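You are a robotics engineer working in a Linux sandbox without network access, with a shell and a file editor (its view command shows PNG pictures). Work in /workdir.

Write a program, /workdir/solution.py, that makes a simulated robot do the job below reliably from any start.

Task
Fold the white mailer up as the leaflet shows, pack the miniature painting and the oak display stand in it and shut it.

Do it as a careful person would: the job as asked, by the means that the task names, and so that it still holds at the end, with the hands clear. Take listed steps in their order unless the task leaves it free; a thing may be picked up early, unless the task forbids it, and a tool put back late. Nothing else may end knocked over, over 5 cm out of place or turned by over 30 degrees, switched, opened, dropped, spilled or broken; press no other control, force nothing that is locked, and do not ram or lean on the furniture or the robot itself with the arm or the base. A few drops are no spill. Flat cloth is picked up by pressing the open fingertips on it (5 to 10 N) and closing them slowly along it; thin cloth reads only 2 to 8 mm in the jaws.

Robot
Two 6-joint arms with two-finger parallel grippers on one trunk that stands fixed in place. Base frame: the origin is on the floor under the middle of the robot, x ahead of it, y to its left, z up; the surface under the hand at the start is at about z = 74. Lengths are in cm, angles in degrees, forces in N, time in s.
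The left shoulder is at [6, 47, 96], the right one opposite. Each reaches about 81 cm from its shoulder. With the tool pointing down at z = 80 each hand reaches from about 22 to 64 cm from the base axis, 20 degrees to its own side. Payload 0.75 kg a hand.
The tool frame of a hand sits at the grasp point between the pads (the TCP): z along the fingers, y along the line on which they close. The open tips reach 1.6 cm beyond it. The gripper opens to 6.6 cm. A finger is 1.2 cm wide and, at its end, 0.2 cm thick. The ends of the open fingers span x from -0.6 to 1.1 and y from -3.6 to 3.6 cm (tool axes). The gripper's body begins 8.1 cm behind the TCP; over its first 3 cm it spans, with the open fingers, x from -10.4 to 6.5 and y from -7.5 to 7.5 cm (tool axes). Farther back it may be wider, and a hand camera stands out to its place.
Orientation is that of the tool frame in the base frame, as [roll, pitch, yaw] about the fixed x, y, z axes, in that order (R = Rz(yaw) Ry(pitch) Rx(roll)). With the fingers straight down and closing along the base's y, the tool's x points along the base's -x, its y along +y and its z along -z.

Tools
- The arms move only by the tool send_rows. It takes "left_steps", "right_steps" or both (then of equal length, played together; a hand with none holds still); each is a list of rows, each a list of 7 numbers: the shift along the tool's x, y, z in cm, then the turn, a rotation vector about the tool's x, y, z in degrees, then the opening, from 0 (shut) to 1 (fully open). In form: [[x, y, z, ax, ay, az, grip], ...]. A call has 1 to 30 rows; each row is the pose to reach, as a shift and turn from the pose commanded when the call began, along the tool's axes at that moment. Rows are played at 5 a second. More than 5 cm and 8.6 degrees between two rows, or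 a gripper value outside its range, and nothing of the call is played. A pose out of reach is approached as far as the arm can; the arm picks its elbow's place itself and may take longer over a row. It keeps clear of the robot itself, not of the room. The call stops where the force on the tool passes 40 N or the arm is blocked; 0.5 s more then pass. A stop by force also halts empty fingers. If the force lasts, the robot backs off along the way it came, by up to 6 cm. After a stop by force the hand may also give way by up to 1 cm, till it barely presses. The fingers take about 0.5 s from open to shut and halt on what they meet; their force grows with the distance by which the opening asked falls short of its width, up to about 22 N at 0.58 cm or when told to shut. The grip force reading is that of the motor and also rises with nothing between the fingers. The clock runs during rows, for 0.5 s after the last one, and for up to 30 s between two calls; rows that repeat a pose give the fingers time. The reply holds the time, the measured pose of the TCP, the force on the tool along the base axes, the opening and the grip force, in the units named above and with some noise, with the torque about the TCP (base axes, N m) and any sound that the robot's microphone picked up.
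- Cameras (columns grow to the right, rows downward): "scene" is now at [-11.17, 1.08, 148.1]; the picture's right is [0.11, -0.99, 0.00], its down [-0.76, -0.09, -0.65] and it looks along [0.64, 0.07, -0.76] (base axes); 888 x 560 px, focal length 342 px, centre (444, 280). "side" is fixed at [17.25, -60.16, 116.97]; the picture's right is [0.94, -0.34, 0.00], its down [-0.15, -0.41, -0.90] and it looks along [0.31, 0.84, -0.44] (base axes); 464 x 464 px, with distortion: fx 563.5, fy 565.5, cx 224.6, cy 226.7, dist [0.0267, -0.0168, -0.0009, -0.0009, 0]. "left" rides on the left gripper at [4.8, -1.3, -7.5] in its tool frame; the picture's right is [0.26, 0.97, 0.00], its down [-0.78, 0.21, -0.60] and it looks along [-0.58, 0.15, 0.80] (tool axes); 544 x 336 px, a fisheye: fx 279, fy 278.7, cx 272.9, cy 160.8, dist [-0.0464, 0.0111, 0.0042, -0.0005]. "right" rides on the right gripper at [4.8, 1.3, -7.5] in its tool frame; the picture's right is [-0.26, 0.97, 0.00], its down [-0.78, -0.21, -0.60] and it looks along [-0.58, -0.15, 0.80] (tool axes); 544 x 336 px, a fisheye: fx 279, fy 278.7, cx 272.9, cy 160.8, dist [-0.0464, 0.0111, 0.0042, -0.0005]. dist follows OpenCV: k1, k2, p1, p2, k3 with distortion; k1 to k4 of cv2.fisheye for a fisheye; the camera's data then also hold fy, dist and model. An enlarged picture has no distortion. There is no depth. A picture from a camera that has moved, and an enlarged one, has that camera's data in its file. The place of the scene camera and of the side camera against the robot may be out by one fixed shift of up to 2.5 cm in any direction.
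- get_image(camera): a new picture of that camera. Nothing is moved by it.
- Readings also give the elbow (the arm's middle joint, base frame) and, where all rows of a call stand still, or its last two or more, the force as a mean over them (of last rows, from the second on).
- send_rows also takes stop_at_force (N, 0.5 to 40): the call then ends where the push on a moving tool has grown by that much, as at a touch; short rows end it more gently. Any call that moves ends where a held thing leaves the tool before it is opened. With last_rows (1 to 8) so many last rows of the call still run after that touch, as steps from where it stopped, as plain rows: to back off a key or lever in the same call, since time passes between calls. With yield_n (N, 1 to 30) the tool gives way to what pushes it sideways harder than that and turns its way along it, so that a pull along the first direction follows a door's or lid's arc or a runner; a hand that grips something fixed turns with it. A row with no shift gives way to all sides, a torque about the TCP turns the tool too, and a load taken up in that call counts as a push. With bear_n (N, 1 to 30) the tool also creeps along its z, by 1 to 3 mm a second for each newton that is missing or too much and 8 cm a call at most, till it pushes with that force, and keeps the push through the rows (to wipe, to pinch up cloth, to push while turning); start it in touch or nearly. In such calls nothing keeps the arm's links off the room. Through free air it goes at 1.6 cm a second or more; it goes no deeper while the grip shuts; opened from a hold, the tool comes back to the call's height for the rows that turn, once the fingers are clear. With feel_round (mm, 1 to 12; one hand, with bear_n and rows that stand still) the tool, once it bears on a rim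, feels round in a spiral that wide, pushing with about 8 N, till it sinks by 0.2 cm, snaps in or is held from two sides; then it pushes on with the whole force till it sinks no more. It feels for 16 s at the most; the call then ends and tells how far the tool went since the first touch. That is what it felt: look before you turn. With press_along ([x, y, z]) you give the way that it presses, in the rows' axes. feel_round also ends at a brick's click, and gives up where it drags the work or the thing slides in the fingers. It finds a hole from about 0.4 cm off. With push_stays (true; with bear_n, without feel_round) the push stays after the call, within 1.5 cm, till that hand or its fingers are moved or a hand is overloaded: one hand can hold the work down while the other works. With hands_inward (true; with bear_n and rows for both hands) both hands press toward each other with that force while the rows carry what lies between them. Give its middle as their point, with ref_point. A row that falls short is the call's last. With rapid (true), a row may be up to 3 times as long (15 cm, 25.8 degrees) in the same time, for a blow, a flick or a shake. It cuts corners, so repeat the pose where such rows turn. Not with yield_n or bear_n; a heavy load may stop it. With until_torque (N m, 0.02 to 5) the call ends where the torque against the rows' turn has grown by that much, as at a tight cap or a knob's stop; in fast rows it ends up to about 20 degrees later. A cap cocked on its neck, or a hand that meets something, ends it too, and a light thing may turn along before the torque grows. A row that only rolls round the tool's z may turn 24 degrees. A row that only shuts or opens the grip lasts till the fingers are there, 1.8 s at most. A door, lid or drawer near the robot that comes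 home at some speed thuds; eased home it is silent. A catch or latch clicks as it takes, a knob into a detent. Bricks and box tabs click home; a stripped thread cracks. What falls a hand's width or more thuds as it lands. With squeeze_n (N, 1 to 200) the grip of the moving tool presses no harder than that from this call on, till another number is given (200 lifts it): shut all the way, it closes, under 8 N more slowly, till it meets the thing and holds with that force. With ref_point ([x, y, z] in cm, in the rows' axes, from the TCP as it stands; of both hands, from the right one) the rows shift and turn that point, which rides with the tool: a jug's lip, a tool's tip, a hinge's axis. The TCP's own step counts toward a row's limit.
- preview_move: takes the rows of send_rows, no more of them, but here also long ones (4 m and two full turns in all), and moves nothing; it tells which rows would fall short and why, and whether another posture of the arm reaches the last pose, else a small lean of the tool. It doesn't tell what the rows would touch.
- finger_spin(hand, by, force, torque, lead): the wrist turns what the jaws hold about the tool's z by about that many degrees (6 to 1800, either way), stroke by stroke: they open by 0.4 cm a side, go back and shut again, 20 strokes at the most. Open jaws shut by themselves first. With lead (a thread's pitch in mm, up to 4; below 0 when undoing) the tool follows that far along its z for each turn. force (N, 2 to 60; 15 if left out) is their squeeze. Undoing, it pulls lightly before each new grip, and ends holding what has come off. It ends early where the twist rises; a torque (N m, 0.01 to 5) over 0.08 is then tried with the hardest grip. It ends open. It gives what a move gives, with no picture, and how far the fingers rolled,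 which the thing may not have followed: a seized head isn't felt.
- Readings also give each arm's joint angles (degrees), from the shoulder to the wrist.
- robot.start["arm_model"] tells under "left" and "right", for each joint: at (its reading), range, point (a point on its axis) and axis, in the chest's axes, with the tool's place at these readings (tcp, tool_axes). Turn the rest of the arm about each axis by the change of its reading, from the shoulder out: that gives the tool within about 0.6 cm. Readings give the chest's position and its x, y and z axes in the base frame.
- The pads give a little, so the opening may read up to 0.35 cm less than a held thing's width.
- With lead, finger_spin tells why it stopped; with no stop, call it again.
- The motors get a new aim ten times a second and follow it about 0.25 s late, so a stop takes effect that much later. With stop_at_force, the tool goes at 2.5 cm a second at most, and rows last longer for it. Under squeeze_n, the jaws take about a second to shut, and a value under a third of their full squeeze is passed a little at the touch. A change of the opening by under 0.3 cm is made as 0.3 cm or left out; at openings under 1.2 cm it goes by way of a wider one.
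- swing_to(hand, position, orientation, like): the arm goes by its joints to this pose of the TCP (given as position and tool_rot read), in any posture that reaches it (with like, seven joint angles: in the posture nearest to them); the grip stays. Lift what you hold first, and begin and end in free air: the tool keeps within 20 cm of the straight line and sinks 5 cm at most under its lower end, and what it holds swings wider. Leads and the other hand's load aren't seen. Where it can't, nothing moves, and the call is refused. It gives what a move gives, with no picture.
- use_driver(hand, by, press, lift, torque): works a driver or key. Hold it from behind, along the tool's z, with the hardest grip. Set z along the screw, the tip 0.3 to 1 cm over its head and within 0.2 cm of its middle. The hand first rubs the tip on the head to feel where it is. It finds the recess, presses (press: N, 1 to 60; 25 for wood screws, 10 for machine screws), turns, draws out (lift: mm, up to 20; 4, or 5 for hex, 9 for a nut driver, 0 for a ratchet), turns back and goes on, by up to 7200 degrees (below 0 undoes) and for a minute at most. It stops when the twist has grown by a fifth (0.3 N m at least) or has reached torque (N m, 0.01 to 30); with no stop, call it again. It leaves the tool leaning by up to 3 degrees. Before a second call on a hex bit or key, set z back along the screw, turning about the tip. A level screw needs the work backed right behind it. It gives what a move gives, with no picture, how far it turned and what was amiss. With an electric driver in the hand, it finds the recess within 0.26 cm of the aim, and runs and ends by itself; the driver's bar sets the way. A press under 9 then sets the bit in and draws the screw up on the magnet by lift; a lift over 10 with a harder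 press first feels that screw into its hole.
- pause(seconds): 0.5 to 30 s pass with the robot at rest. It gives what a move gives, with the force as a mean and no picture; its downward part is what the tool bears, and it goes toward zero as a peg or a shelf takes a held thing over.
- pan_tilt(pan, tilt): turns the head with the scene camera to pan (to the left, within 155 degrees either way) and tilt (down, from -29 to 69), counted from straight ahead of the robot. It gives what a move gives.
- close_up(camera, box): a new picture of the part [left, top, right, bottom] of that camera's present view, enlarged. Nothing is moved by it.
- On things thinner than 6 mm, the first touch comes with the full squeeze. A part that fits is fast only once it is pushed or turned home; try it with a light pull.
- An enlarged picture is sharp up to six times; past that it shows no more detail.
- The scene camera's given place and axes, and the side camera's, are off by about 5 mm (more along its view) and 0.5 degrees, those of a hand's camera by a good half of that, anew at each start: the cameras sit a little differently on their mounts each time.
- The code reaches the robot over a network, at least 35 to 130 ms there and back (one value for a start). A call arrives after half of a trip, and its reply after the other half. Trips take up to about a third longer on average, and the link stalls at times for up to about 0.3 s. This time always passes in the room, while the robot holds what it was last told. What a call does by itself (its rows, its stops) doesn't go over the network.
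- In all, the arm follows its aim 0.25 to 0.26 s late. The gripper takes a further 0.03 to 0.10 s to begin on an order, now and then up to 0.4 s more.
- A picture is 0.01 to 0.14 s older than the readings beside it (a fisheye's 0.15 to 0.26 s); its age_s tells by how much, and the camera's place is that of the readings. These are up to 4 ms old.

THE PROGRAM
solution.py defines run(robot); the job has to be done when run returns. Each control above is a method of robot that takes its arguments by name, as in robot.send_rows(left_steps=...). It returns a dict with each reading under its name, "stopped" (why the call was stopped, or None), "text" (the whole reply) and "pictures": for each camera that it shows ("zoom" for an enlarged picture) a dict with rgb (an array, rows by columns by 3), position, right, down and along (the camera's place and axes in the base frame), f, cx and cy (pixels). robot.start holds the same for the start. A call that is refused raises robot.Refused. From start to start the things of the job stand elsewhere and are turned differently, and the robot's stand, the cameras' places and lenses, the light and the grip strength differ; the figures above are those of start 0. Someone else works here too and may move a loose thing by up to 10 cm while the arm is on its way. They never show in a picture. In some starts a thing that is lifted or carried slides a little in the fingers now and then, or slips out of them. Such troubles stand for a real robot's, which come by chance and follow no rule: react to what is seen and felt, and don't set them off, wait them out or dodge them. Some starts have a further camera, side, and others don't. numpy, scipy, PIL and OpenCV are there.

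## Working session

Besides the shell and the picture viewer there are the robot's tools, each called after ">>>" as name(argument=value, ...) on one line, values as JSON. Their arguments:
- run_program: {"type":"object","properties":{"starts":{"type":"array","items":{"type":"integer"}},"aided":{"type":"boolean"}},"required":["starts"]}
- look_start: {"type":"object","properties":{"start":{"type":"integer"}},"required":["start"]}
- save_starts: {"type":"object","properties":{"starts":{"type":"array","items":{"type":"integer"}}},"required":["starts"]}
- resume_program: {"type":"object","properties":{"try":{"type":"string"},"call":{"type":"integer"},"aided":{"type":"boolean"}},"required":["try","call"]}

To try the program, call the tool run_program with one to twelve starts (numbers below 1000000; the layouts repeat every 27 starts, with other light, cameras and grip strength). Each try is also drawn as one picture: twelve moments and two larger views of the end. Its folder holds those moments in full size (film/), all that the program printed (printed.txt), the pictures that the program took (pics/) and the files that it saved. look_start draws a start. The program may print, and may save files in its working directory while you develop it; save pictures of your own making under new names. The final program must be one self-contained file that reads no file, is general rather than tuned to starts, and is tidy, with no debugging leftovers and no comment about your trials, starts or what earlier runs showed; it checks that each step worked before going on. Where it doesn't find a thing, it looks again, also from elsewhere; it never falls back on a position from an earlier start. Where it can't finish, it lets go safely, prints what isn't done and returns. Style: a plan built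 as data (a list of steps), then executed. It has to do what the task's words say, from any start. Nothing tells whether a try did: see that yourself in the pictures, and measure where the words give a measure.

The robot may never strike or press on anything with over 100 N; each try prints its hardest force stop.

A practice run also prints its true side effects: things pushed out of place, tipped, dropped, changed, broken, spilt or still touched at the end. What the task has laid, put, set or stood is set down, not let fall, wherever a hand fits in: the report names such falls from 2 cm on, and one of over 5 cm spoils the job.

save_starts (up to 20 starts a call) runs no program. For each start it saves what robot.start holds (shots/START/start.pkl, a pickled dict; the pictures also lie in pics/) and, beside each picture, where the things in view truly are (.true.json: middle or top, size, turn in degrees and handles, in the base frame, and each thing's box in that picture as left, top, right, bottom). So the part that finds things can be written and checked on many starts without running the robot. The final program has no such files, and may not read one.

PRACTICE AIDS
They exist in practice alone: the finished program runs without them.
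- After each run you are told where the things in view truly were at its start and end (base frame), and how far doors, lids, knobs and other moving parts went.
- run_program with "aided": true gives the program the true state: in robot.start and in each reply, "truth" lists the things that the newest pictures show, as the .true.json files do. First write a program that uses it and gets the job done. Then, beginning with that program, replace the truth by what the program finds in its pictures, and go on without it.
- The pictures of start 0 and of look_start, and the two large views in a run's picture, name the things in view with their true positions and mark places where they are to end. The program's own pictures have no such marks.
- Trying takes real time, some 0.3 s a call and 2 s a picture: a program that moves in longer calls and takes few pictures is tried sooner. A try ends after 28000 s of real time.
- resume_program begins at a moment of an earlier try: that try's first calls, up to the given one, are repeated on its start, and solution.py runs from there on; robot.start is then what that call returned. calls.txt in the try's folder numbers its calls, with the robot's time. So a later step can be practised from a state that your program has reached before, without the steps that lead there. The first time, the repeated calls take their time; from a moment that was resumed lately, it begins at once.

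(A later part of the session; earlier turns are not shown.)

```bash
cd /workdir; cat dev/vis.py; cat dev/opt.py; cat dev/sheet.py
```

```text
# ---------------------------------------------------------------- the mailer's shape
THICK = 0.3


def _panels():
    """name: (parent, point on the crease, way out from the crease, cut edges), all in the flat blank's frame."""
    def arc(cx, cy, r, a, b, n=5):
        return [(cx+r*cosd(t), cy+r*sind(t)) for t in np.linspace(a, b, n)]
    ear = [(8.97, 5.95), (13.75, 5.95), (14.1, 6.3), (14.1, 9.75), (11.6, 11.2), (8.97, 11.37)]
    inner = [(15.92, 5.4), (21.4, 5.07), (21.4, 4.05), (21.7, 3.95), (21.7, 2.0), (21.4, 1.9)]
    tuck = [(7.7, 22.5), *arc(5.6, 25.7, 2.1, 0, 90)]
    out = {
        'floor': (None, (0, 0), (0, 0), [[(-9.32, -5.65)], [(9.32, -5.65)], [(9.32, 5.65)], [(-9.32, 5.65)]]),
        'front': ('floor', (0, -5.65), (0, -1), [[(8.97, -5.65)], [(8.97, -11.55), *arc(0, -11.55, 1.25, 0, 180), (-8.97, -11.55)], [(-8.97, -5.65)]]),
        'back': ('floor', (0, 5.65), (0, 1), [[(8.97, 5.65)], [(8.97, 11.55)], [(-8.97, 11.55)], [(-8.97, 5.65)]]),
        'lid': ('back', (0, 11.55), (0, 1), [[(8.18, 11.55)], [(8.18, 22.5)], [(-8.18, 22.5)], [(-8.18, 11.55)]]),
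        'tuck': ('lid', (0, 22.5), (0, 1), [tuck+[(-x, y) for x, y in tuck[::-1]]])}
    for side, s in (('left', -1), ('right', 1)):
        def put(name, parent, x, cuts):
            out[f'{side} {name}'] = (parent, (s*x, 0), (s, 0), [[(s*a, b) for a, b in cut] for cut in cuts])
        put('front ear', 'front', 8.99, [[(x, -y) for x, y in ear]])
        put('back ear', 'back', 8.99, [ear])
        put('outer', 'floor', 9.32, [[(9.32, 5.8), (15.22, 5.8)], [(15.22, -5.8), (9.32, -5.8)]])
        put('top', f'{side} outer', 15.22, [[(15.22, 5.4), (15.92, 5.4)], [(15.92, -5.4), (15.22, -5.4)]])
        put('inner', f'{side} top', 15.92, [inner+[(x, -y) for x, y in inner[::-1]]])
        put('wing', 'lid', 8.18, [[(8.18, 11.85), (9, 12), (10, 12.45), (11, 13.35), (12, 14.7), (13.1, 16.4), (13.1, 20.1), (8.18, 21.82)]])
    return out


PANELS = _panels()
OUTLINES = {name: np.array([p for cut in cuts for p in cut], float) for name, (_, _, _, cuts) in PANELS.items()}


def _rim(name, spacing=0.5):
    """Points along a panel's cut edges, and the way out of the panel at each."""
    x, y = OUTLINES[name].T
    sense = np.sign(np.sum(x*np.roll(y, -1)-y*np.roll(x, -1)))
    rim = []
    for cut in PANELS[name][3]:
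        for a, b in zip(np.array(cut[:-1]), np.array(cut[1:])):
            n = int(round(np.linalg.norm(b-a)/spacing)); d = unit(b-a)
            rim += [(*(a+(b-a)*(i+0.5)/n), sense*d[1], -sense*d[0]) for i in range(n)]
    return np.array(rim).reshape(-1, 4)


RIMS = {name: _rim(name) for name in PANELS}


def placed(state):
    """Rotation and origin of every panel, for a state with x, y, yaw and the creases' angles."""
    out = {'floor': (rot('z', state['yaw']), np.array([state['x'], state['y'], TABLE+THICK/2]))}
    for name, (parent, at, way, _) in PANELS.items():
        if parent:
            R, p = out[parent]; at = np.array([*at, 0.]); a = state.get(name, 0.)
            K = np.array([[0, 0, -way[0]], [0, 0, -way[1]], [way[0], way[1], 0]])
            fold = np.eye(3)+sind(a)*K+(1-cosd(a))*K@K
            out[name] = (R@fold, p+R@(at-fold@at))
    return out


# ---------------------------------------------------------------- cameras
class View:
    """A picture, with its camera turned about pivot and shifted from the place that is given for it."""

    def __init__(self, picture, pivot=np.zeros(3), shift=np.zeros(3), R=np.eye(3)):
        self.rgb = np.asarray(picture['rgb'])[..., :3].astype(np.uint8)
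        self.pivot = pivot+shift
        self.at = self.pivot+R@(np.array(picture['position'], float)-pivot)
        self.axes = R@Rot.from_matrix(np.column_stack([picture[k] for k in ('right', 'down', 'along')])).as_matrix()
        self.f = np.array([picture['f'], picture.get('fy') or picture['f']], float)
        self.centre = np.array([picture['cx'], picture['cy']], float)
        self.dist = picture.get('dist'); self.fisheye = 'fish' in str(picture.get('model'))

    def pixels(self, points, state={}):
        at, axes = self.pose(state)
        v = (np.asarray(points, float)-at)@axes
        if self.fisheye:
            r = np.hypot(v[..., 0], v[..., 1])+1e-9; t = np.arctan2(r, v[..., 2])
            scale = t*(1+sum(k*t**(2*i+2) for i, k in enumerate(self.dist)))/r
        else:
            scale = 1/np.maximum(v[..., 2], 1e-3)
        return v[..., :2]*scale[..., None]*self.f+self.centre

    def pose(self, state):
        shift = np.array([state.get('cam '+k, 0.) for k in 'xyz']); twist = np.array([state.get('cam r'+k, 0.) for k in 'xyz'])
        R = turn(twist)
        return self.pivot+shift+R@(self.at-self.pivot), R@self.axes

    def sample(self, image, px):
        return cv2.remap(image, px[..., 0].astype(np.float32)-HALF, px[..., 1].astype(np.float32)-HALF, cv2.INTER_LINEAR, borderMode=cv2.BORDER_REPLICATE)

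    def inside(self, px, margin=3):
        return np.all((px > margin) & (px < np.array(self.rgb.shape[1::-1])-margin), axis=-1)


HALF = 0.5


def over(name, points):
    """Which points, given in a panel's own frame, lie over it."""
    poly = OUTLINES[name]; nxt = np.roll(poly, -1, 0); dy = nxt[:, 1]-poly[:, 1]; x, y = points[:, :1], points[:, 1:2]
    crossing = ((poly[:, 1] > y) != (nxt[:, 1] > y)) & (x < poly[:, 0]+(y-poly[:, 1])*(nxt[:, 0]-poly[:, 0])/np.where(dy, dy, 1))
    return crossing.sum(1) % 2 == 1


def hidden(points, eye, panels, own):
    """Which points another panel hides from the eye."""
    out = np.zeros(len(points), bool)
    for name, (R, p) in panels.items():
        a = (eye-p)@R; b = (points-p)@R
        t = a[2]/(a[2]-b[:, 2]+1e-9)
        out |= over(name, a+t[:, None]*(b-a)) & (t > 0) & (t < 1) & (np.abs(b[:, 2]) > THICK) & (own != name)
    return out


def snap(view, light, edges, state, spread, reaches, floor):
    """Moves the values named in spread (their likely errors) till a shape's edges lie on those in the picture.

    edges(state, sight) gives points on the edges, the way out of the shape and along the edge at each, and, if sight
    is set, which of them show. The shape is lighter than floor in the picture light, and its surround darker."""
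    keys = list(spread); sigma = np.array([spread[k] for k in keys]); first = np.array([state.get(k, 0.) for k in keys]); value = first.copy()

    def at(values):
        return {**state, **dict(zip(keys, values))}

    def seen(values):
        return view.pixels(edges(at(values), False)[0], at(values))
    for reach in reaches:
        now = at(value); points, out, along, shown = edges(now, True); px = seen(value)
        tangent = view.pixels(points+0.1*along, now)-px; normal = tangent[:, ::-1]*[1, -1]; normal /= np.linalg.norm(normal, axis=1, keepdims=True)+1e-9
        widen = np.sum((view.pixels(points+0.1*out, now)-px)*normal, 1)/0.1; normal *= np.sign(widen)[:, None]
        scale = view.f[0]/np.linalg.norm(points-view.pose(now)[0], axis=1)
        steps = np.linspace(-1, 1, 41)*np.maximum(reach*scale, 3)[:, None]
        line = px[:, None]+steps[..., None]*normal[:, None]
        gap = np.maximum(1.2, 0.03*scale)[:, None, None]*normal[:, None]
        before = sum(view.sample(light, line-gap+k*tangent[:, None]) for k in (-1.5, 0, 1.5))/3
        after = sum(view.sample(light, line+gap+k*tangent[:, None]) for k in (-1.5, 0, 1.5))/3
        drop = (before-after)/(before+20)*(before > floor)
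        best = np.argmax(drop*(1-0.3*np.linspace(-1, 1, 41)**2), 1); rows = np.arange(len(px))
        weight = np.clip(drop-0.7*drop[rows, best][:, None], 0, None)*(np.abs(np.arange(41)-best[:, None]) <= 6)+1e-12
        shown = shown & view.inside(px) & (np.abs(widen) > 0.12*scale)
        good = shown & (drop[rows, best] > 0.12) & (best > 0) & (best < 40)
        target = px+((weight*steps).sum(1)/weight.sum(1))[:, None]*normal

        def misses(values):
            return (np.sum((seen(values)-target)*normal, 1)/scale)[good]
        miss = misses(value); step = np.zeros(len(keys))
        slope = np.column_stack([(misses(value+d)-miss)/0.01 for d in np.diag(sigma*0.01)])
        for tol in reach*np.array([0.5, 0.3, 0.2, 0.2, 0.2]):
            w = 1/(1+((miss+slope@step)/tol)**2)**2/(3*tol)**2
            firmness = slope.T@(slope*w[:, None])+np.eye(len(keys))
            step = -np.linalg.solve(firmness, slope.T@(w*miss)+(value-first)/sigma)
        value = value+step*sigma
    on = np.zeros(len(px), bool); on[good] = np.abs(misses(value)) < 0.08
    doubt = np.linalg.inv(firmness)*np.outer(sigma, sigma)
    return dict(state=at(value), doubt=doubt, error=dict(zip(keys, np.sqrt(np.diag(doubt)))), px=seen(value), on=on, vis=shown)


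def fit(view, state, spread, reaches=(1.0, 0.5, 0.25, 0.12), use=None):
    """Lays the mailer's cut edges on those in the picture."""
    names = [n for n in (use or PANELS) if len(RIMS[n])]
    own = np.concatenate([[n]*len(RIMS[n]) for n in names]); face = {}

    def edges(now, sight):
        panels = placed(now); eye = view.pose(now)[0]
        if sight:
            face.update({n: np.sign((eye-panels[n][1])@panels[n][0][:, 2])*THICK/2 for n in names})
        points = np.concatenate([RIMS[n][:, :2]@panels[n][0].T[:2]+face[n]*panels[n][0][:, 2]+panels[n][1] for n in names])
        if not sight:
            return (points,)
        out = np.concatenate([RIMS[n][:, 2:]@panels[n][0].T[:2] for n in names])
        along = np.concatenate([RIMS[n][:, :1:-1]*[1, -1]@panels[n][0].T[:2] for n in names])
        return points, out, along, ~hidden(points, eye, panels, own)
    light = cv2.GaussianBlur(view.rgb[..., [0, 2]].min(2).astype(np.float32), (0, 0), 0.8)
    result = snap(view, light, edges, state, spread, reaches, 70)
    result.update(found={n: int(result['on'][own == n].sum()) for n in names}, shown={n: int(result['vis'][own == n].sum()) for n in names})
    return result


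FINGER = dict(near=0.85, far=-0.19, end=1.62, thick=0.08, flank=0.32, recess=0.08, ridge=0.19, back=0.47)


def fit_fingers(view, tcp, R, gap, spread={}):
    """How far the hand camera sits from its given place, in base axes, by the outline of the fingertips."""
    def edges(now, sight):
        points, out, along = [], [], []
        for s in (-1, 1):
            near = np.array([now['near'], s*gap/2, now['end']]); far = np.array([now['far'], s*gap/2, now['end']])
            for a, b, way, n in ((near+0.2*(far-near), far+0.2*(near-far), [0, 0, 1], 8),
                                 (far+0.3*np.array([-now['flank'], s*now['recess'], -1]), far+2.2*np.array([-now['flank'], s*now['recess'], -1]), [-1, -s, 0], 12),
                                 (near+[0, s*now['thick'], 0]+0.3*np.array([now['ridge'], s*now['back'], -1]), near+[0, s*now['thick'], 0]+2.2*np.array([now['ridge'], s*now['back'], -1]), [1, s, 0], 12)):
                points += list(np.linspace(a, b, n)); out += [unit(way)]*n; along += [unit(b-a)]*n
        return np.array(points)@R.T+tcp, np.array(out)@R.T, np.array(along)@R.T, True
    dark = 255-cv2.GaussianBlur(np.minimum(view.rgb.max(2), 125).astype(np.float32), (0, 0), 0.8)*2
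    shape = np.array(edges(FINGER, True)[:2]); inner, outer = shape[0]-0.12*shape[1], shape[0]+0.12*shape[1]
    grid = np.stack(np.meshgrid(*[np.arange(-0.7, 0.71, 0.07)]*3), -1).reshape(-1, 1, 3)
    contrast = np.minimum(view.sample(dark, view.pixels(inner-grid))-view.sample(dark, view.pixels(outer-grid)), 60).mean(1)
    guess = dict(zip(('cam x', 'cam y', 'cam z'), grid[np.argmax(contrast), 0]))
    return snap(view, dark, edges, {**FINGER, **guess}, spread or dict.fromkeys(guess, 0.3), (0.25, 0.12, 0.08), 80)
"""Fast clearance scores and a small optimiser for hand poses. exec this; j is a Job on an ideal arm."""
import sys, pickle, numpy as np
G = {'__name__': 'sol'}; exec(''.join(open(f'/workdir/dev/{n}.py').read() for n in ('core', 'vis', 'job', 'dbg')), G); globals().update({k: v for k, v in G.items() if not k.startswith('__')})
from scipy.spatial import cKDTree, ConvexHull
class _R:
    start = pickle.load(open('/workdir/shots/4/start.pkl', 'rb'))
    def get_image(s, camera): return s.start
j = Job(_R())
def shell(x, y, b, d=1.1):
    ax = [np.linspace(u, v, max(2, int(abs(v-u)/d)+2)) for u, v in (x, y, b)]; idx = np.stack(np.meshgrid(*[np.arange(len(a)) for a in ax], indexing='ij'), -1).reshape(-1, 3)
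    idx = idx[((idx == 0) | (idx == [len(a)-1 for a in ax])).any(1)]; g = np.column_stack([a[i] for a, i in zip(ax, idx.T)]); g[:, 2] = 1.62-g[:, 2]; return g
BODY = {h: dict(rail=shell((-3.2, 3.2), (-7.5, 7.5), (8.8, 11.8)), d405=shell((-10.4, -3), (-2.5, 2.5), (11, 15.5), 1.4), cam=shell((3, 6.5), (-3, .5) if h == 'left' else (-.5, 3), (9, 11)),
                wrist=shell((-2.8, 2.8), (-2.8, 2.8), (11.8, 24), 1.9)) for h in HANDS}
_F = np.array([(x, s, s*y, 1.62-b) for b in np.arange(0, 8.9, 0.4) for c in [min(b, 5.7)] for s in (-1, 1) for x in np.linspace(-0.19-0.32*c, 0.85+0.19*c, 3) for y in (0.08*c, 0.1+0.45*c)])
def cloud(h, aim, q):
    p = aim.tip()-aim.R@TIP; parts = dict(finger=np.column_stack([_F[:, 0], _F[:, 1]*aim.gap/2+_F[:, 2], _F[:, 3]]), **BODY[h]); parts = {k: v@aim.R.T+p for k, v in parts.items()}
    if q is not None:
        jt = chain(h, q)[2]; line = np.concatenate([np.linspace(jt[1], jt[2], 8)[4:], np.linspace(jt[2], jt[3], 10)])
        parts['arm'] = (line[:, None]+3.5*np.array([[1, 0, 0], [-1, 0, 0], [0, 1, 0], [0, -1, 0], [0, 0, 1], [0, 0, -1]])).reshape(-1, 3)
    return np.concatenate(list(parts.values())), np.concatenate([[k]*len(v) for k, v in parts.items()])
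HULL = {n: ConvexHull(o).equations for n, o in OUTLINES.items()}
NEED = dict(limit=10, q4=18, stretch=3.5, table=1.5, plate=2.5, counter=2.5, leaflet=2, card=1.5, fcard=0.5, hands=3.)
def margins(h, aim, state, other=None, touch=(), stand=()):
    """name: (clearance, needed, part)"""
    q = j.arms[h].solve(aim); out = {}
    d = np.linalg.norm(aim.tip()-aim.R@TIP-HAND*aim.R[:, 2]-SHOULDER[h]); out['stretch'] = (60.6-d, NEED['stretch'], '')
    if q is not None:
        m = np.minimum(q-LOW, HIGH-q); out['limit'] = (m.min(), NEED['limit'], f'j{m.argmin()}'); out['q4'] = (q[4], NEED['q4'], '')
    P, part = cloud(h, aim, q); fing = part == 'finger'
    def put(name, dist, need, mask=None):
        if mask is not None: dist = np.where(mask, dist, 99)
        i = dist.argmin(); out[name] = (dist[i], need, part[i])
    put('table', P[:, 2]-74, NEED['table'], ~fing)
    for name, a, b in (('plate', P[:, 0]-17, P[:, 2]-83.3), ('counter', P[:, 1]+38, P[:, 2]-91)):
        put(name, np.hypot(np.maximum(a, 0), np.maximum(b, 0))+np.minimum(np.maximum(a, b), 0), NEED[name])
    put('leaflet', 62-P[:, 0], NEED['leaflet'])
    for n, (R, p) in placed(state).items():
        b = (P-p)@R; side = (b[:, :2]@HULL[n][:, :2].T+HULL[n][:, 2]).max(1); dist = np.hypot(np.maximum(side, 0), b[:, 2])-0.15
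        for k in ('rail', 'd405', 'cam', 'wrist', 'finger'):        # a part that passes through a panel
            m = (part == k) & (side < 0) & (np.abs(b[:, 2]) < 2.5)
            if m.any() and b[m, 2].min() < 0 < b[m, 2].max() and not (k == 'finger' and aim.gap > 0.5):
                i = np.nonzero(m)[0][np.abs(b[m, 2]).argmin()]; dist[i] = -min(-b[m, 2].min(), b[m, 2].max(), -side[m].min())
        put(n, dist, NEED['card'], ~fing)
        if n not in touch: put(n+'/f', dist, NEED['fcard'], fing)
    if other is not None: put('hands', other.query(P, distance_upper_bound=6)[0].clip(0, 6), NEED['hands'])
    return out
def tree(h, aim): return cKDTree(cloud(h, aim, j.arms[h].solve(aim))[0])
def cost(out): return sum(max(0, 1-v/need)**2*(3 if k.endswith('/f') and 0 else 1) for k, (v, need, _) in out.items())
def path_cost(h, aims, other=None, touch=(), states=({},)):
    qs = [q for q in (j.arms[h].solve(a) for a in aims) if q is not None]
    return 1e-4*np.sum(np.maximum(np.abs(np.diff(qs, axis=0))-35, 0)**2)*(len(qs) > 1)+sum(cost(margins(h, a, {**j.state, **s, **(a.note or {})}, other, touch)) for a in aims for s in states)/len(aims)
def show(h, aims, other=None, touch=(), states=({},)):
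    for a in aims:
        q = j.arms[h].solve(a); worst = {}
        for s in states:
            for k, v in margins(h, a, {**j.state, **s, **(a.note or {})}, other, touch).items():
                if v[0] < v[1]*0.8 and v[0] < worst.get(k, (99,))[0]: worst[k] = v
        print(' '.join(f'{v:.0f}' for v in (a.note or {}).values()), (j.axes.T@(a.at-j.origin)).round(1), None if q is None else q.round(), '; '.join(f'{k} {v:.1f} {w}' for k, (v, _, w) in worst.items()))
def cem(f, x0, sigma, n=24, iters=25, seed=0):
    rng = np.random.default_rng(seed); x = np.array(x0, float); s = np.ones(len(x))*sigma; best = (f(x), x.copy())
    for _ in range(iters):
        xs = np.vstack([x+s*rng.standard_normal((n, len(x))), best[1]]); c = np.array([f(v) for v in xs[:-1]]+[best[0]]); top = np.argsort(c)[:n//4]
        best = (c[top[0]], xs[top[0]]); s = 0.7*s+0.3*np.sqrt(((xs[top]-x)**2).mean(0)); x = xs[top].mean(0)
    return best

def spot_R(keys, angle):
    at = np.interp(angle, [k[0] for k in keys], range(len(keys))); i = min(int(at), len(keys)-2); (_, a, A), (_, b, B) = keys[i:i+2]
    return np.array(a)+(at-i)*(np.array(b)-a), A@turn((at-i)*rotvec(A.T@B))
"""sheet.py RUN [pattern] [cols] [width] [slice] : contact sheet of a run's pictures -> tmp/a.png"""
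import sys, glob, cv2, numpy as np, os
run=glob.glob(f'/workdir/runs/{int(sys.argv[1]):03d}_*')[0]
pat=sys.argv[2] if len(sys.argv)>2 else 'zoom'
cols=int(sys.argv[3]) if len(sys.argv)>3 else 3
w=int(sys.argv[4]) if len(sys.argv)>4 else 500
fs=sorted(glob.glob(run+'/film/*.png')) if pat=='film' else sorted(f for p in pat.split(',') for f in glob.glob(f'{run}/pics/*{p}*.png') if not os.path.basename(f).startswith('000'))
if len(sys.argv)>5:
    fs=eval('fs['+sys.argv[5]+']') if ':' in sys.argv[5] else [fs[int(i)] for i in sys.argv[5].split(',')]
ims=[]
for f in fs:
    im=cv2.resize(cv2.imread(f),(w,int(w*560/888)),interpolation=cv2.INTER_AREA)
    cv2.putText(im,os.path.basename(f)[:-4],(3,14),0,0.5,(0,0,255),1); ims.append(im)
while len(ims)%cols: ims.append(np.zeros_like(ims[0]))
cv2.imwrite('/workdir/tmp/a.png',np.vstack([np.hstack(ims[i:i+cols]) for i in range(0,len(ims),cols)]))
print(len(fs))
```

```bash
cd /workdir; cut -c1-260 runs/049_start4/printed.txt | head -90; ls runs/049_start4 runs/049_start4/pics
```

```text
resumed after square 630.5 630.5
== clamp
clamp r: [ 3.36 -5.65  2.16] miss0.4 gap 0.2 g23 F[ 14. -10.  18.] box 36.9,4.1,-86 LbE=81 LfE=82 RbE=84 RfE=89 Rin=23 b=80 f=89
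   box 36.9,4.1,-86 LbE=81 LfE=82 RbE=84 RfE=89 Rin=23 b=80 f=89
== upL
up 0 l: [-19.3   -1.83   3.75] miss0.2 gap 0.0 g8 F[-5. -2. -9.] box 36.9,4.1,-86 LbE=81 LfE=82 Lin=38 LlidW=14 Lout=3 Ltop=6 RbE=84 RfE=89 b=80 f=90
up 3 l: [-15.96  -1.7    7.29] miss0.1 gap 0.0 g9 F[-4.  0. -8.] box 36.9,4.1,-86 LbE=81 LfE=82 Lin=49 LlidW=14 Lout=21 Ltop=12 RbE=84 RfE=89 b=80 f=90
up 6 l: [-11.65  -1.65   9.63] miss0.2 gap 0.0 g9 F[-9. -8.  3.] box 36.9,4.1,-86 LbE=81 LfE=86 Lin=51 LlidW=14 Lout=49 Ltop=12 RbE=84 RfE=89 b=80 f=90
up 9 l: [-6.3  -1.73  9.73] miss0.1 gap 0.0 g9 F[-11.  -8.   4.] box 36.9,4.1,-86 LbE=88 LfE=89 Lin=47 LlidW=14 Lout=83 Ltop=10 RbE=84 RfE=89 b=79 f=90
off l: [-21.21  -1.91   7.29] miss0.2 gap 0.0 g8 F[ 5. 10. -7.] box 36.9,4.1,-86 LbE=81 LfE=85 Lin=26 LlidW=14 Lout=38 Ltop=1 RbE=84 RfE=89 b=79 f=90
   box 36.9,4.1,-86 LbE=81 LfE=85 Lin=26 LlidW=14 Lout=38 Ltop=1 RbE=84 RfE=89 b=79 f=90
== rollL
side 13 l: [-6.59 -1.19  6.47] miss0.3 gap 4.14 g0 F[-11.  -5.   6.] box 36.9,4.1,-86 LbE=93 LfE=90 Lin=49 LlidW=14 Lout=90 Ltop=51 RbE=84 RfE=89 b=78 f=90
side 16 l: [-6.24 -1.31  4.63] miss0.4 gap 3.56 g1 F[-8. -4.  7.] box 36.9,4.1,-86 LbE=92 LfE=90 Lin=74 LlidW=14 Lout=89 Ltop=62 RbE=84 RfE=89 b=78 f=90
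side 19 l: [-6.22 -1.19  3.24] miss0.2 gap 3.29 g1 F[-8. -5.  7.] box 36.9,4.1,-86 LbE=89 LfE=89 Lin=91 LlidW=14 Lout=88 Ltop=59 RbE=84 RfE=89 b=78 f=90
side 22 l: [-6.01 -1.09  1.69] miss0.2 gap 3.29 g1 F[-9. -4.  6.] box 36.9,4.1,-86 LbE=89 LfE=89 Lin=101 LlidW=14 Lout=89 Ltop=56 RbE=84 RfE=89 b=79 f=90
squeeze l: [-8.57 -1.18  1.47] miss0.4 gap 1.25 g13 F[ 9.  0. -0.] box 36.9,4.3,-85 LbE=90 LfE=90 Lin=118 LlidW=14 Lout=90 Ltop=57 RbE=84 RfE=89 b=79 f=89
squeeze l: [-8.77 -1.17  1.45] miss0.3 gap 0.83 g21 F[16.  5. -4.] box 36.9,4.3,-85 LbE=90 LfE=90 Lin=122 LlidW=14 Lout=90 Ltop=58 RbE=84 RfE=89 b=80 f=89
down l: [-8.77 -1.14  1.45] miss0.3 gap 0.83 g20 F[ 8. -2. 20.] box 36.9,4.3,-85 LbE=90 LfE=90 Lin=122 LlidW=14 Lout=90 Ltop=58 RbE=84 RfE=89 b=81 f=89
   box 36.9,4.3,-85 LbE=90 LfE=90 Lin=121 LlidW=14 Lout=90 Ltop=58 RbE=84 RfE=89 b=81 f=89
== pull
unclamped r: [ 3.53 -5.66  1.92] miss0.1 gap 3.0 g0 F[ 5. -3. -3.] box 36.9,4.3,-85 LbE=90 LfE=90 Lin=121 LlidW=14 Lout=90 Ltop=59 RbE=84 RfE=89 b=81 f=89
in r: [9.11 2.16 3.58] miss0.3 gap 3.91 g0 F[-0. -2.  5.] box 36.9,4.3,-85 LbE=90 LfE=90 Lin=120 Lout=90 Ltop=59 RbE=84 RfE=89 b=82 f=89
pinch r: [9.03 2.43 3.61] miss0.1 gap 0.22 g26 F[ 15. -10.   6.] box 37.0,4.3,-85 LbE=90 LfE=90 Lin=120 Lout=90 Ltop=59 RbE=92 RfE=89 b=82 f=89
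pulled r: [9.05 2.66 3.55] miss1.5 gap 0.22 g26 F[-3.  4. 21.] box 37.0,4.4,-85 LbE=90 LfE=90 Lin=120 Lout=90 Ltop=60 RbE=91 RfE=89 b=82 f=89
   box 37.0,4.4,-85 LbE=90 LfE=90 Lin=120 Lout=90 Ltop=60 RbE=91 RfE=89 b=83 f=89
== letgo
unclamped r: [9.09 1.86 2.57] miss0.3 gap 3.02 g0 F[-7.  4. -5.] box 37.0,4.4,-85 LbE=90 LfE=90 Lin=120 Lout=90 Ltop=60 RbE=85 RfE=89 Rin=23 f=89
   box 37.0,4.5,-85 LbE=90 LfE=90 Lin=119 LlidW=14 Lout=90 Ltop=60 RbE=85 RfE=89 b=83 f=89
== upR
up 0 r: [19.21 -1.84  3.88] miss0.2 gap 0.0 g20 F[ 4. -1. -8.] box 37.1,4.6,-85 LbE=90 LfE=90 Lin=119 LlidW=14 Lout=90 Ltop=60 RfE=89 Rin=41 Rout=4 Rtop=8 b=83 f=89
up 3 r: [16.15 -1.61  7.35] miss0.3 gap 0.0 g20 F[ 3. -1. -9.] box 37.1,4.6,-85 LbE=90 LfE=90 Lin=119 Lout=90 Ltop=60 RbE=85 RfE=89 Rin=46 Rout=24 Rtop=10 b=83 f=89
up 6 r: [11.72 -1.53  9.71] miss0.3 gap 0.0 g20 F[ 11. -11.   5.] box 37.1,4.6,-85 LbE=90 LfE=90 Lin=119 Lout=90 Ltop=61 RbE=85 RfE=89 Rin=47 Rout=53 Rtop=11 f=89
up 9 r: [ 6.39 -1.71  9.72] miss0.1 gap 0.0 g20 F[11. -8.  5.] box 37.1,4.6,-85 LbE=90 LfE=90 Lin=119 Lout=90 Ltop=61 RbE=89 RfE=89 Rin=41 Rout=88 Rtop=8 f=89
off r: [20.84 -2.07  7.53] miss0.5 gap 0.0 g20 F[-8. 12. -9.] box 37.1,4.6,-85 LbE=90 LfE=90 Lin=119 LlidW=14 Lout=90 Ltop=61 RfE=89 Rin=24 Rout=42 Rtop=1 b=83 f=89
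   box 37.1,4.6,-85 LbE=90 LfE=90 Lin=119 LlidW=14 Lout=90 Ltop=61 RfE=89 Rin=24 Rout=42 Rtop=1 b=83 f=89
== rollR
side 13 r: [ 6.51 -1.34  6.33] miss0.4 gap 4.07 g0 F[13. -8.  6.] box 37.1,4.6,-86 LbE=90 LfE=90 Lin=119 Lout=90 Ltop=61 RbE=90 RfE=90 Rin=49 Rout=90 Rtop=49 f=89
side 16 r: [ 6.35 -1.44  4.62] miss0.4 gap 3.63 g0 F[13. -9.  6.] box 37.1,4.6,-86 LbE=90 LfE=90 Lin=119 Lout=90 Ltop=61 RbE=89 RfE=89 Rin=50 Rout=87 Rtop=78 f=89
side 19 r: [ 6.33 -1.2   3.16] miss0.2 gap 3.35 g0 F[12. -8.  6.] box 37.1,4.6,-86 LbE=90 LfE=90 Lin=119 Lout=90 Ltop=61 RbE=89 RfE=89 Rin=61 Rout=88 Rtop=84 f=89
side 22 r: [ 6.2  -0.98  1.84] miss0.3 gap 3.35 g1 F[15. -8.  6.] box 37.1,4.6,-86 LbE=90 LfE=90 Lin=119 Lout=90 Ltop=61 RbE=89 RfE=89 Rin=70 Rout=88 Rtop=83 b=83 f=89
squeeze r: [ 8.93 -0.97  1.67] miss0.3 gap 0.85 g18 F[-6.  4.  0.] box 37.1,4.7,-86 LbE=90 LfE=90 Lin=119 Lout=90 Ltop=61 RbE=90 RfE=90 Rin=111 Rout=90 Rtop=69 b=83 f=89
down r: [ 8.89 -0.93  1.65] miss0.6 gap 0.84 g20 F[ 19. -11.  22.] box 37.1,4.7,-86 LbE=90 LfE=90 Lin=119 Lout=90 Ltop=61 RbE=90 RfE=90 Rin=110 Rout=90 Rtop=70 b=83 f=89
   box 37.2,4.7,-86 LbE=90 LfE=90 Lin=119 Lout=90 Ltop=61 RbE=90 RfE=90 Rin=109 Rout=90 Rtop=71 b=83 f=89
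== seatR
open r: [ 8.67 -0.98  1.9 ] miss0.5 gap 2.53 g0 F[-13.   9. -10.] box 37.2,4.7,-86 LbE=90 LfE=90 Lin=119 Lout=90 Ltop=61 RbE=90 RfE=90 Rin=109 Rout=90 Rtop=70 b=83 f=89
out r: [10.84 -4.68 11.17] miss0.6 gap 6.59 g0 F[-16.  10.  -6.] box 37.2,4.7,-86 LbE=90 LfE=90 Lin=119 LlidW=14 Lout=90 Ltop=61 RfE=89 Rin=65 Rout=55 Rtop=44 b=83 f=89
behind r: [9.7  1.03 2.26] miss0.1 gap 6.59 g0 F[ 11. -11.   8.] box 37.2,4.7,-86 LbE=90 LfE=90 Lin=119 Lout=90 Ltop=61 RbE=87 RfE=89 Rin=63 Rout=75 Rtop=44 f=89
on r: [9.37 0.79 2.44] miss0.3 gap 4.47 g0 F[-0.  2.  7.] box 37.2,4.7,-86 LbE=90 LfE=90 Lin=119 Lout=90 Ltop=61 RbE=88 RfE=89 Rin=63 Rout=85 Rtop=47 f=89
press 8 r: [9.31 0.84 2.36] miss0.5 gap 3.79 g6 F[ 6. -9. 17.] box 37.2,4.8,-85 LbE=90 LfE=90 Lin=119 Lout=90 Ltop=61 RbE=89 RfE=89 Rin=77 Rout=85 Rtop=58 f=89
press 14 r: [9.32 0.84 2.21] miss0.4 gap 3.89 g8 F[-2.  2. 16.] box 37.2,4.7,-85 LbE=90 LfE=90 Lin=119 Lout=90 Ltop=61 RbE=89 RfE=89 Rin=76 Rout=86 Rtop=60 f=89
press 20 r: [9.32 0.85 2.19] miss0.4 gap 3.89 g8 F[-7.  6. 18.] box 37.2,4.7,-86 LbE=90 LfE=90 Lin=119 Lout=90 Ltop=61 RbE=89 RfE=89 Rin=75 Rout=86 Rtop=62 f=89
off r: [16.55 -1.85 11.07] miss0.2 gap 6.58 g0 F[-6. 13. -9.] box 37.2,4.7,-86 LbE=90 LfE=90 Lin=119 LlidW=14 Lout=90 Ltop=61 Rin=63 Rout=51 Rtop=45 b=83 f=89
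   box 37.2,4.7,-86 LbE=90 LfE=90 Lin=119 LlidW=14 Lout=90 Ltop=61 Rin=63 Rout=51 Rtop=45 b=83 f=89
== outL
open l: [-9.67 -0.96  1.  ] miss0.9 gap 2.53 g1 F[-5.  2. -7.] box 37.0,5.8,-85 LbE=89 LfE=89 Lin=112 Lout=89 Ltop=52 RbE=85 RfE=89 Rin=63 Rout=40 Rtop=44 b=83 f=83
out l: [-11.08  -5.07  10.48] miss0.5 gap 6.59 g0 F[12.  7. -6.] box 36.3,6.6,-82 LfE=82 Lin=72 LlidW=14 Lout=52 Ltop=32 RbE=84 RfE=73 Rin=65 Rout=34 Rtop=44 b=82 f=80
   box 36.3,6.6,-82 LfE=82 Lin=72 LlidW=14 Lout=52 Ltop=32 RbE=84 RfE=73 Rin=65 Rout=34 Rtop=44 b=82 f=80
FAILED lost
runs/049_start4:
calls.txt
ckpt.pkl
film
film.png
pics
printed.txt
solution.py
trace.pkl

runs/049_start4/pics:
277_scene.json
277_scene.png
283_scene.json
283_scene.png
293_scene.json
293_scene.png
304_scene.json
304_scene.png
313_scene.json
313_scene.png
319_scene.json
319_scene.png
329_scene.json
329_scene.png
339_scene.json
339_scene.png
351_scene.json
351_scene.png
359_scene.json
359_scene.png
361_scene.json
361_scene.png
362_zoom.json
362_zoom.png
```

```bash
cd /workdir; python3 dev/sheet.py 48 zoom,scene 3 520 -6: ; ls runs/048_start4/pics; cut -c1-250 runs/048_start4/printed.txt | tail -32; ls tmp; cat start0/pics/000_scene.true.json 2>/dev/null | head -50; cat shots/4/pics/000_scene.true.json
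```

```text
6
277_scene.json
277_scene.png
283_scene.json
283_scene.png
293_scene.json
293_scene.png
303_scene.json
303_scene.png
312_scene.json
312_scene.png
318_scene.json
318_scene.png
328_scene.json
328_scene.png
339_scene.json
339_scene.png
344_scene.json
344_scene.png
squeeze l: [-8.68 -1.16  1.51] miss0.3 gap 0.92 g19 F[13.  2. -0.] box 37.0,4.3,-85 LbE=90 LfE=90 Lin=122 LlidW=14 Lout=90 Ltop=57 RbE=84 RfE=89 b=80 f=89
down l: [-8.7  -1.12  1.49] miss0.5 gap 0.85 g20 F[ 4. -4. 24.] box 37.0,4.3,-85 LbE=90 LfE=90 Lin=122 LlidW=14 Lout=90 Ltop=58 RbE=84 RfE=89 b=80 f=89
   box 37.0,4.3,-85 LbE=90 LfE=90 Lin=120 LlidW=14 Lout=90 Ltop=59 RbE=84 RfE=89 b=81 f=89
== pull
unclamped r: [ 3.39 -5.56  1.94] miss0.2 gap 3.0 g0 F[ 2. -2. -1.] box 37.0,4.3,-85 LbE=90 LfE=90 Lin=120 LlidW=14 Lout=90 Ltop=60 RbE=84 RfE=89 b=81 f=89
in r: [9.21 2.3  3.74] miss0.2 gap 3.89 g0 F[-4.  2.  6.] box 37.0,4.3,-86 LbE=90 LfE=90 Lin=119 Lout=90 Ltop=60 RbE=84 RfE=89 b=82 f=89
pinch r: [9.19 2.48 3.49] miss0.2 gap 0.22 g26 F[ 7. -5.  4.] box 37.0,4.3,-85 LbE=90 LfE=90 Lin=119 Lout=90 Ltop=61 RbE=91 RfE=89 b=82 f=89
pulled r: [9.14 2.27 3.16] miss0.9 gap 0.22 g26 F[-1.  4. 20.] box 37.0,4.3,-85 LbE=90 LfE=90 Lin=119 Lout=90 Ltop=61 RbE=92 RfE=89 b=87 f=89
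   box 37.0,4.3,-85 LbE=90 LfE=90 Lin=118 Lout=90 Ltop=61 RbE=91 RfE=89 Rin=23 f=89
== letgo
unclamped r: [9.07 1.68 2.54] miss0.1 gap 3.02 g0 F[-4.  1. -3.] box 37.0,4.3,-85 LbE=90 LfE=90 Lin=118 Lout=90 Ltop=61 RbE=85 RfE=89 Rin=23 f=89
   box 37.1,4.5,-85 LbE=90 LfE=90 Lin=118 LlidW=11 Lout=90 Ltop=62 RbE=85 RfE=89 b=90 f=89
== upR
up 0 r: [19.19 -1.79  4.02] miss0.2 gap 0.0 g17 F[ 4. -2. -9.] box 37.1,4.7,-84 LbE=90 LfE=90 Lin=118 LlidW=12 Lout=90 Ltop=62 RfE=89 Rin=41 Rout=3 Rtop=7 b=90 f=88
up 3 r: [15.74 -1.74  7.41] miss0.3 gap 0.0 g17 F[ 4. -1. -2.] box 37.1,4.7,-84 LbE=90 LfE=90 Lin=118 LlidW=12 Lout=90 Ltop=62 RfE=89 Rin=50 Rout=23 Rtop=12 f=88
up 6 r: [11.69 -1.46  9.62] miss0.4 gap 0.0 g17 F[ 11. -11.   4.] box 37.0,4.8,-85 LbE=90 LfE=90 Lin=118 Lout=90 Ltop=62 RbE=87 RfE=89 Rin=49 Rout=51 Rtop=12 f=88
up 9 r: [ 6.25 -1.63  9.85] miss0.3 gap 0.0 g18 F[ 12. -10.   4.] box 37.0,4.8,-85 LbE=90 LfE=90 Lin=118 Lout=90 Ltop=62 RbE=89 RfE=89 Rin=43 Rout=86 Rtop=9 f=88
off r: [20.93 -2.2   7.53] miss0.5 gap 0.0 g18 F[-8. 12. -8.] box 37.0,4.8,-85 LbE=90 LfE=90 Lin=118 LlidW=13 Lout=90 Ltop=62 Rin=25 Rout=40 Rtop=1 b=90 f=88
   box 37.0,4.8,-85 LbE=90 LfE=90 Lin=118 LlidW=13 Lout=90 Ltop=62 Rin=25 Rout=40 Rtop=1 b=90 f=88
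== rollR
side 13 r: [ 6.5  -1.28  6.36] miss0.4 gap 4.13 g0 F[13. -8.  5.] box 36.9,4.8,-85 LbE=90 LfE=90 Lin=118 Lout=90 Ltop=62 RbE=90 RfE=90 Rin=50 Rout=90 Rtop=50 f=88
side 16 r: [ 6.38 -1.41  4.4 ] miss0.6 gap 3.6 g0 F[14. -8.  5.] box 36.9,4.8,-85 LbE=90 LfE=90 Lin=118 Lout=90 Ltop=62 RbE=89 RfE=89 Rin=50 Rout=87 Rtop=84 f=88
side 19 r: [ 6.39 -1.25  2.96] miss0.4 gap 3.32 g1 F[13. -8.  6.] box 36.9,4.8,-85 LbE=90 LfE=90 Lin=118 Lout=90 Ltop=62 RbE=89 RfE=89 Rin=50 Rout=89 Rtop=98 f=88
side 22 r: [ 6.08 -1.14  1.77] miss0.2 gap 3.32 g0 F[14. -8.  6.] box 36.9,4.8,-85 LbE=90 LfE=90 Lin=118 Lout=90 Ltop=62 RbE=89 RfE=89 Rin=55 Rout=89 Rtop=98 b=90 f=88
squeeze r: [ 8.76 -1.23  1.87] miss0.4 gap 1.18 g11 F[-14.   8.  -7.] box 36.9,4.7,-85 LbE=90 LfE=90 Lin=118 LlidW=13 Lout=90 Ltop=62 RbE=90 RfE=90 Rin=107 Rout=90 Rtop=70 f=88
squeeze r: [ 8.85 -1.08  1.83] miss0.2 gap 0.84 g20 F[ 3. -2.  5.] box 37.0,4.8,-85 LbE=90 LfE=90 Lin=118 LlidW=13 Lout=90 Ltop=62 RbE=90 RfE=90 Rin=106 Rout=90 Rtop=74 f=88
down r: [ 8.81 -1.03  1.78] miss0.5 gap 0.85 g20 F[12. -8. 23.] box 37.0,4.8,-85 LbE=90 LfE=90 Lin=118 LlidW=13 Lout=90 Ltop=61 RbE=90 RfE=90 Rin=106 Rout=90 Rtop=75 f=88
   box 37.0,4.8,-85 LbE=90 LfE=90 Lin=118 LlidW=13 Lout=90 Ltop=61 RbE=90 RfE=90 Rin=104 Rout=90 Rtop=77 f=88
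== openR
open r: [ 9.05 -0.99  1.39] miss0.3 gap 3.05 g0 F[13. -8.  4.] box 37.0,4.8,-85 LbE=90 LfE=90 Lin=118 LlidW=13 Lout=90 Ltop=61 RbE=90 RfE=90 Rin=102 Rout=90 Rtop=77 f=88
open r: [ 8.98 -1.13  1.67] miss0.2 gap 5.45 g0 F[-16.  11.  -9.] box 37.0,4.8,-85 LbE=90 LfE=90 Lin=118 LlidW=13 Lout=90 Ltop=61 RbE=90 RfE=90 Rin=102 Rout=90 Rtop=77 f=88
   box 37.0,4.8,-85 LbE=90 LfE=90 Lin=118 LlidW=13 Lout=90 Ltop=61 RbE=90 RfE=90 Rin=102 Rout=90 Rtop=77 f=88
a.png
b.png
cal.pkl
ck31.pkl
kp.py
m0.png
m1.png
m2.png
mont.py
o1
o2
rect.png
rect.py
survey.pkl
sv.py
t1.py
t2.py
t3.py
t4.py
t5.py
t6.py
t7.py
t8.py
{"time_s": 0.0, "things": [{"name": "white mailer", "centre": [36.2, 12.9, 74.1], "size": [18.6, 11.3, 0.3], "yaw": -126.0, "tilt": 0, "foot_top_z": [74.0, 74.3], "box": [492, 272, 573, 348]}, {"name": "miniature painting", "centre": [35.5, 42.6, 74.9], "size": [10.0, 5.0, 1.8], "yaw": -35.0, "tilt": 0, "foot_top_z": [74.0, 75.8], "box": [404, 243, 446, 272]}, {"name": "white mailer inside", "top": [36.5, 12.7, 74.3], "size": [14.2, 8.6], "yaw": -126.0}, {"name": "oak display stand", "centre": [43.8, -13.6, 74.8], "size": [7.0, 4.2, 1.7], "yaw": -30.0, "tilt": 0, "foot_top_z": [74.0, 75.7], "box": [634, 319, 673, 350]}, {"name": "white mailer right wall top", "centre": [27.1, 0.2, 74.1], "moves": "turns", "axis": [-0.81, 0.58, 0.0], "pivot": [27.3, 0.5, 74.1], "now": 0.0, "shut_open": [90.0, 0.0], "box": [545, 354, 589, 374]}, {"name": "white mailer right outer wall", "centre": [29.0, 2.9, 74.1], "moves": "turns", "axis": [-0.81, 0.58, 0.0], "pivot": [30.8, 5.3, 74.1], "now": -0.0, "shut_open": [90.0, 0.0], "box": [529, 331, 589, 373]}, {"name": "white mailer right inner wall", "centre": [25.2, -2.4, 74.1], "handles": [[24.0, -4.1, 74.1]], "moves": "turns", "axis": [-0.81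, 0.58, 0.0], "pivot": [26.9, 0.0, 74.1], "now": 0.0, "shut_open": [90.0, 0.0], "box": [546, 356, 604, 392]}, {"name": "white mailer right back ear", "centre": [36.4, -1.4, 74.1], "handles": [[34.9, -2.7, 74.1]], "moves": "turns", "axis": [-0.81, 0.58, 0.0], "pivot": [38.0, 0.5, 74.1], "now": 0.0, "shut_open": [90.0, 0.0], "box": [573, 322, 601, 348]}, {"name": "white mailer right front ear", "centre": [22.6, 8.5, 74.1], "handles": [[21.8, 6.7, 74.1]], "moves": "turns", "axis": [-0.81, 0.58, 0.0], "pivot": [23.9, 10.6, 74.1], "now": -0.0, "shut_open": [90.0, 0.0], "box": [509, 348, 539, 370]}, {"name": "white mailer right lid wing", "centre": [44.1, -5.5, 74.1], "handles": [[43.8, -7.8, 74.1]], "moves": "turns", "axis": [-0.81, 0.58, 0.0], "pivot": [45.1, -3.6, 74.1], "now": 0.0, "shut_open": [90.0, 0.0], "box": [592, 305, 635, 329]}, {"name": "white mailer back wall", "centre": [43.2, 7.9, 74.1], "moves": "turns", "axis": [-0.58, -0.81, 0.0], "pivot": [40.8, 9.6, 74.1], "now": -0.0, "shut_open": [90.0, 0.0], "box": [531, 266, 593, 330]}, {"name": "white mailer front wall", "centre": [29.2, 17.9, 74.1], "moves": "turns", "axis": [0.58, 0.81, 0.0], "pivot": [31.6, 16.2, 74.1], "now": 0.0, "shut_open": [90.0, 0.0], "box": [470, 286, 529, 355]}, {"name": "white mailer lid", "centre": [50.1, 3.0, 74.1], "moves": "turns", "axis": [-0.58, -0.81, 0.0], "pivot": [45.6, 6.2, 74.1], "now": -0.0, "shut_open": [90.0, 0.0], "box": [553, 256, 629, 319]}, {"name": "white mailer left front ear", "centre": [36.0, 27.2, 74.1], "handles": [[37.5, 28.5, 74.1]], "moves": "turns", "axis": [0.81, -0.58, 0.0], "pivot": [34.4, 25.3, 74.1], "now": -0.0, "shut_open": [90.0, 0.0], "box": [467, 272, 491, 293]}, {"name": "white mailer left inner wall", "centre": [47.2, 28.2, 74.1], "handles": [[48.4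, 29.9, 74.1]], "moves": "turns", "axis": [0.81, -0.58, 0.0], "pivot": [45.5, 25.8, 74.1], "now": 0.0, "shut_open": [90.0, 0.0], "box": [473, 240, 517, 266]}, {"name": "white mailer left wall top", "centre": [45.3, 25.6, 74.1], "moves": "turns", "axis": [0.81, -0.58, 0.0], "pivot": [45.1, 25.3, 74.1], "now": 0.0, "shut_open": [90.0, 0.0], "box": [481, 254, 518, 268]}]}
```

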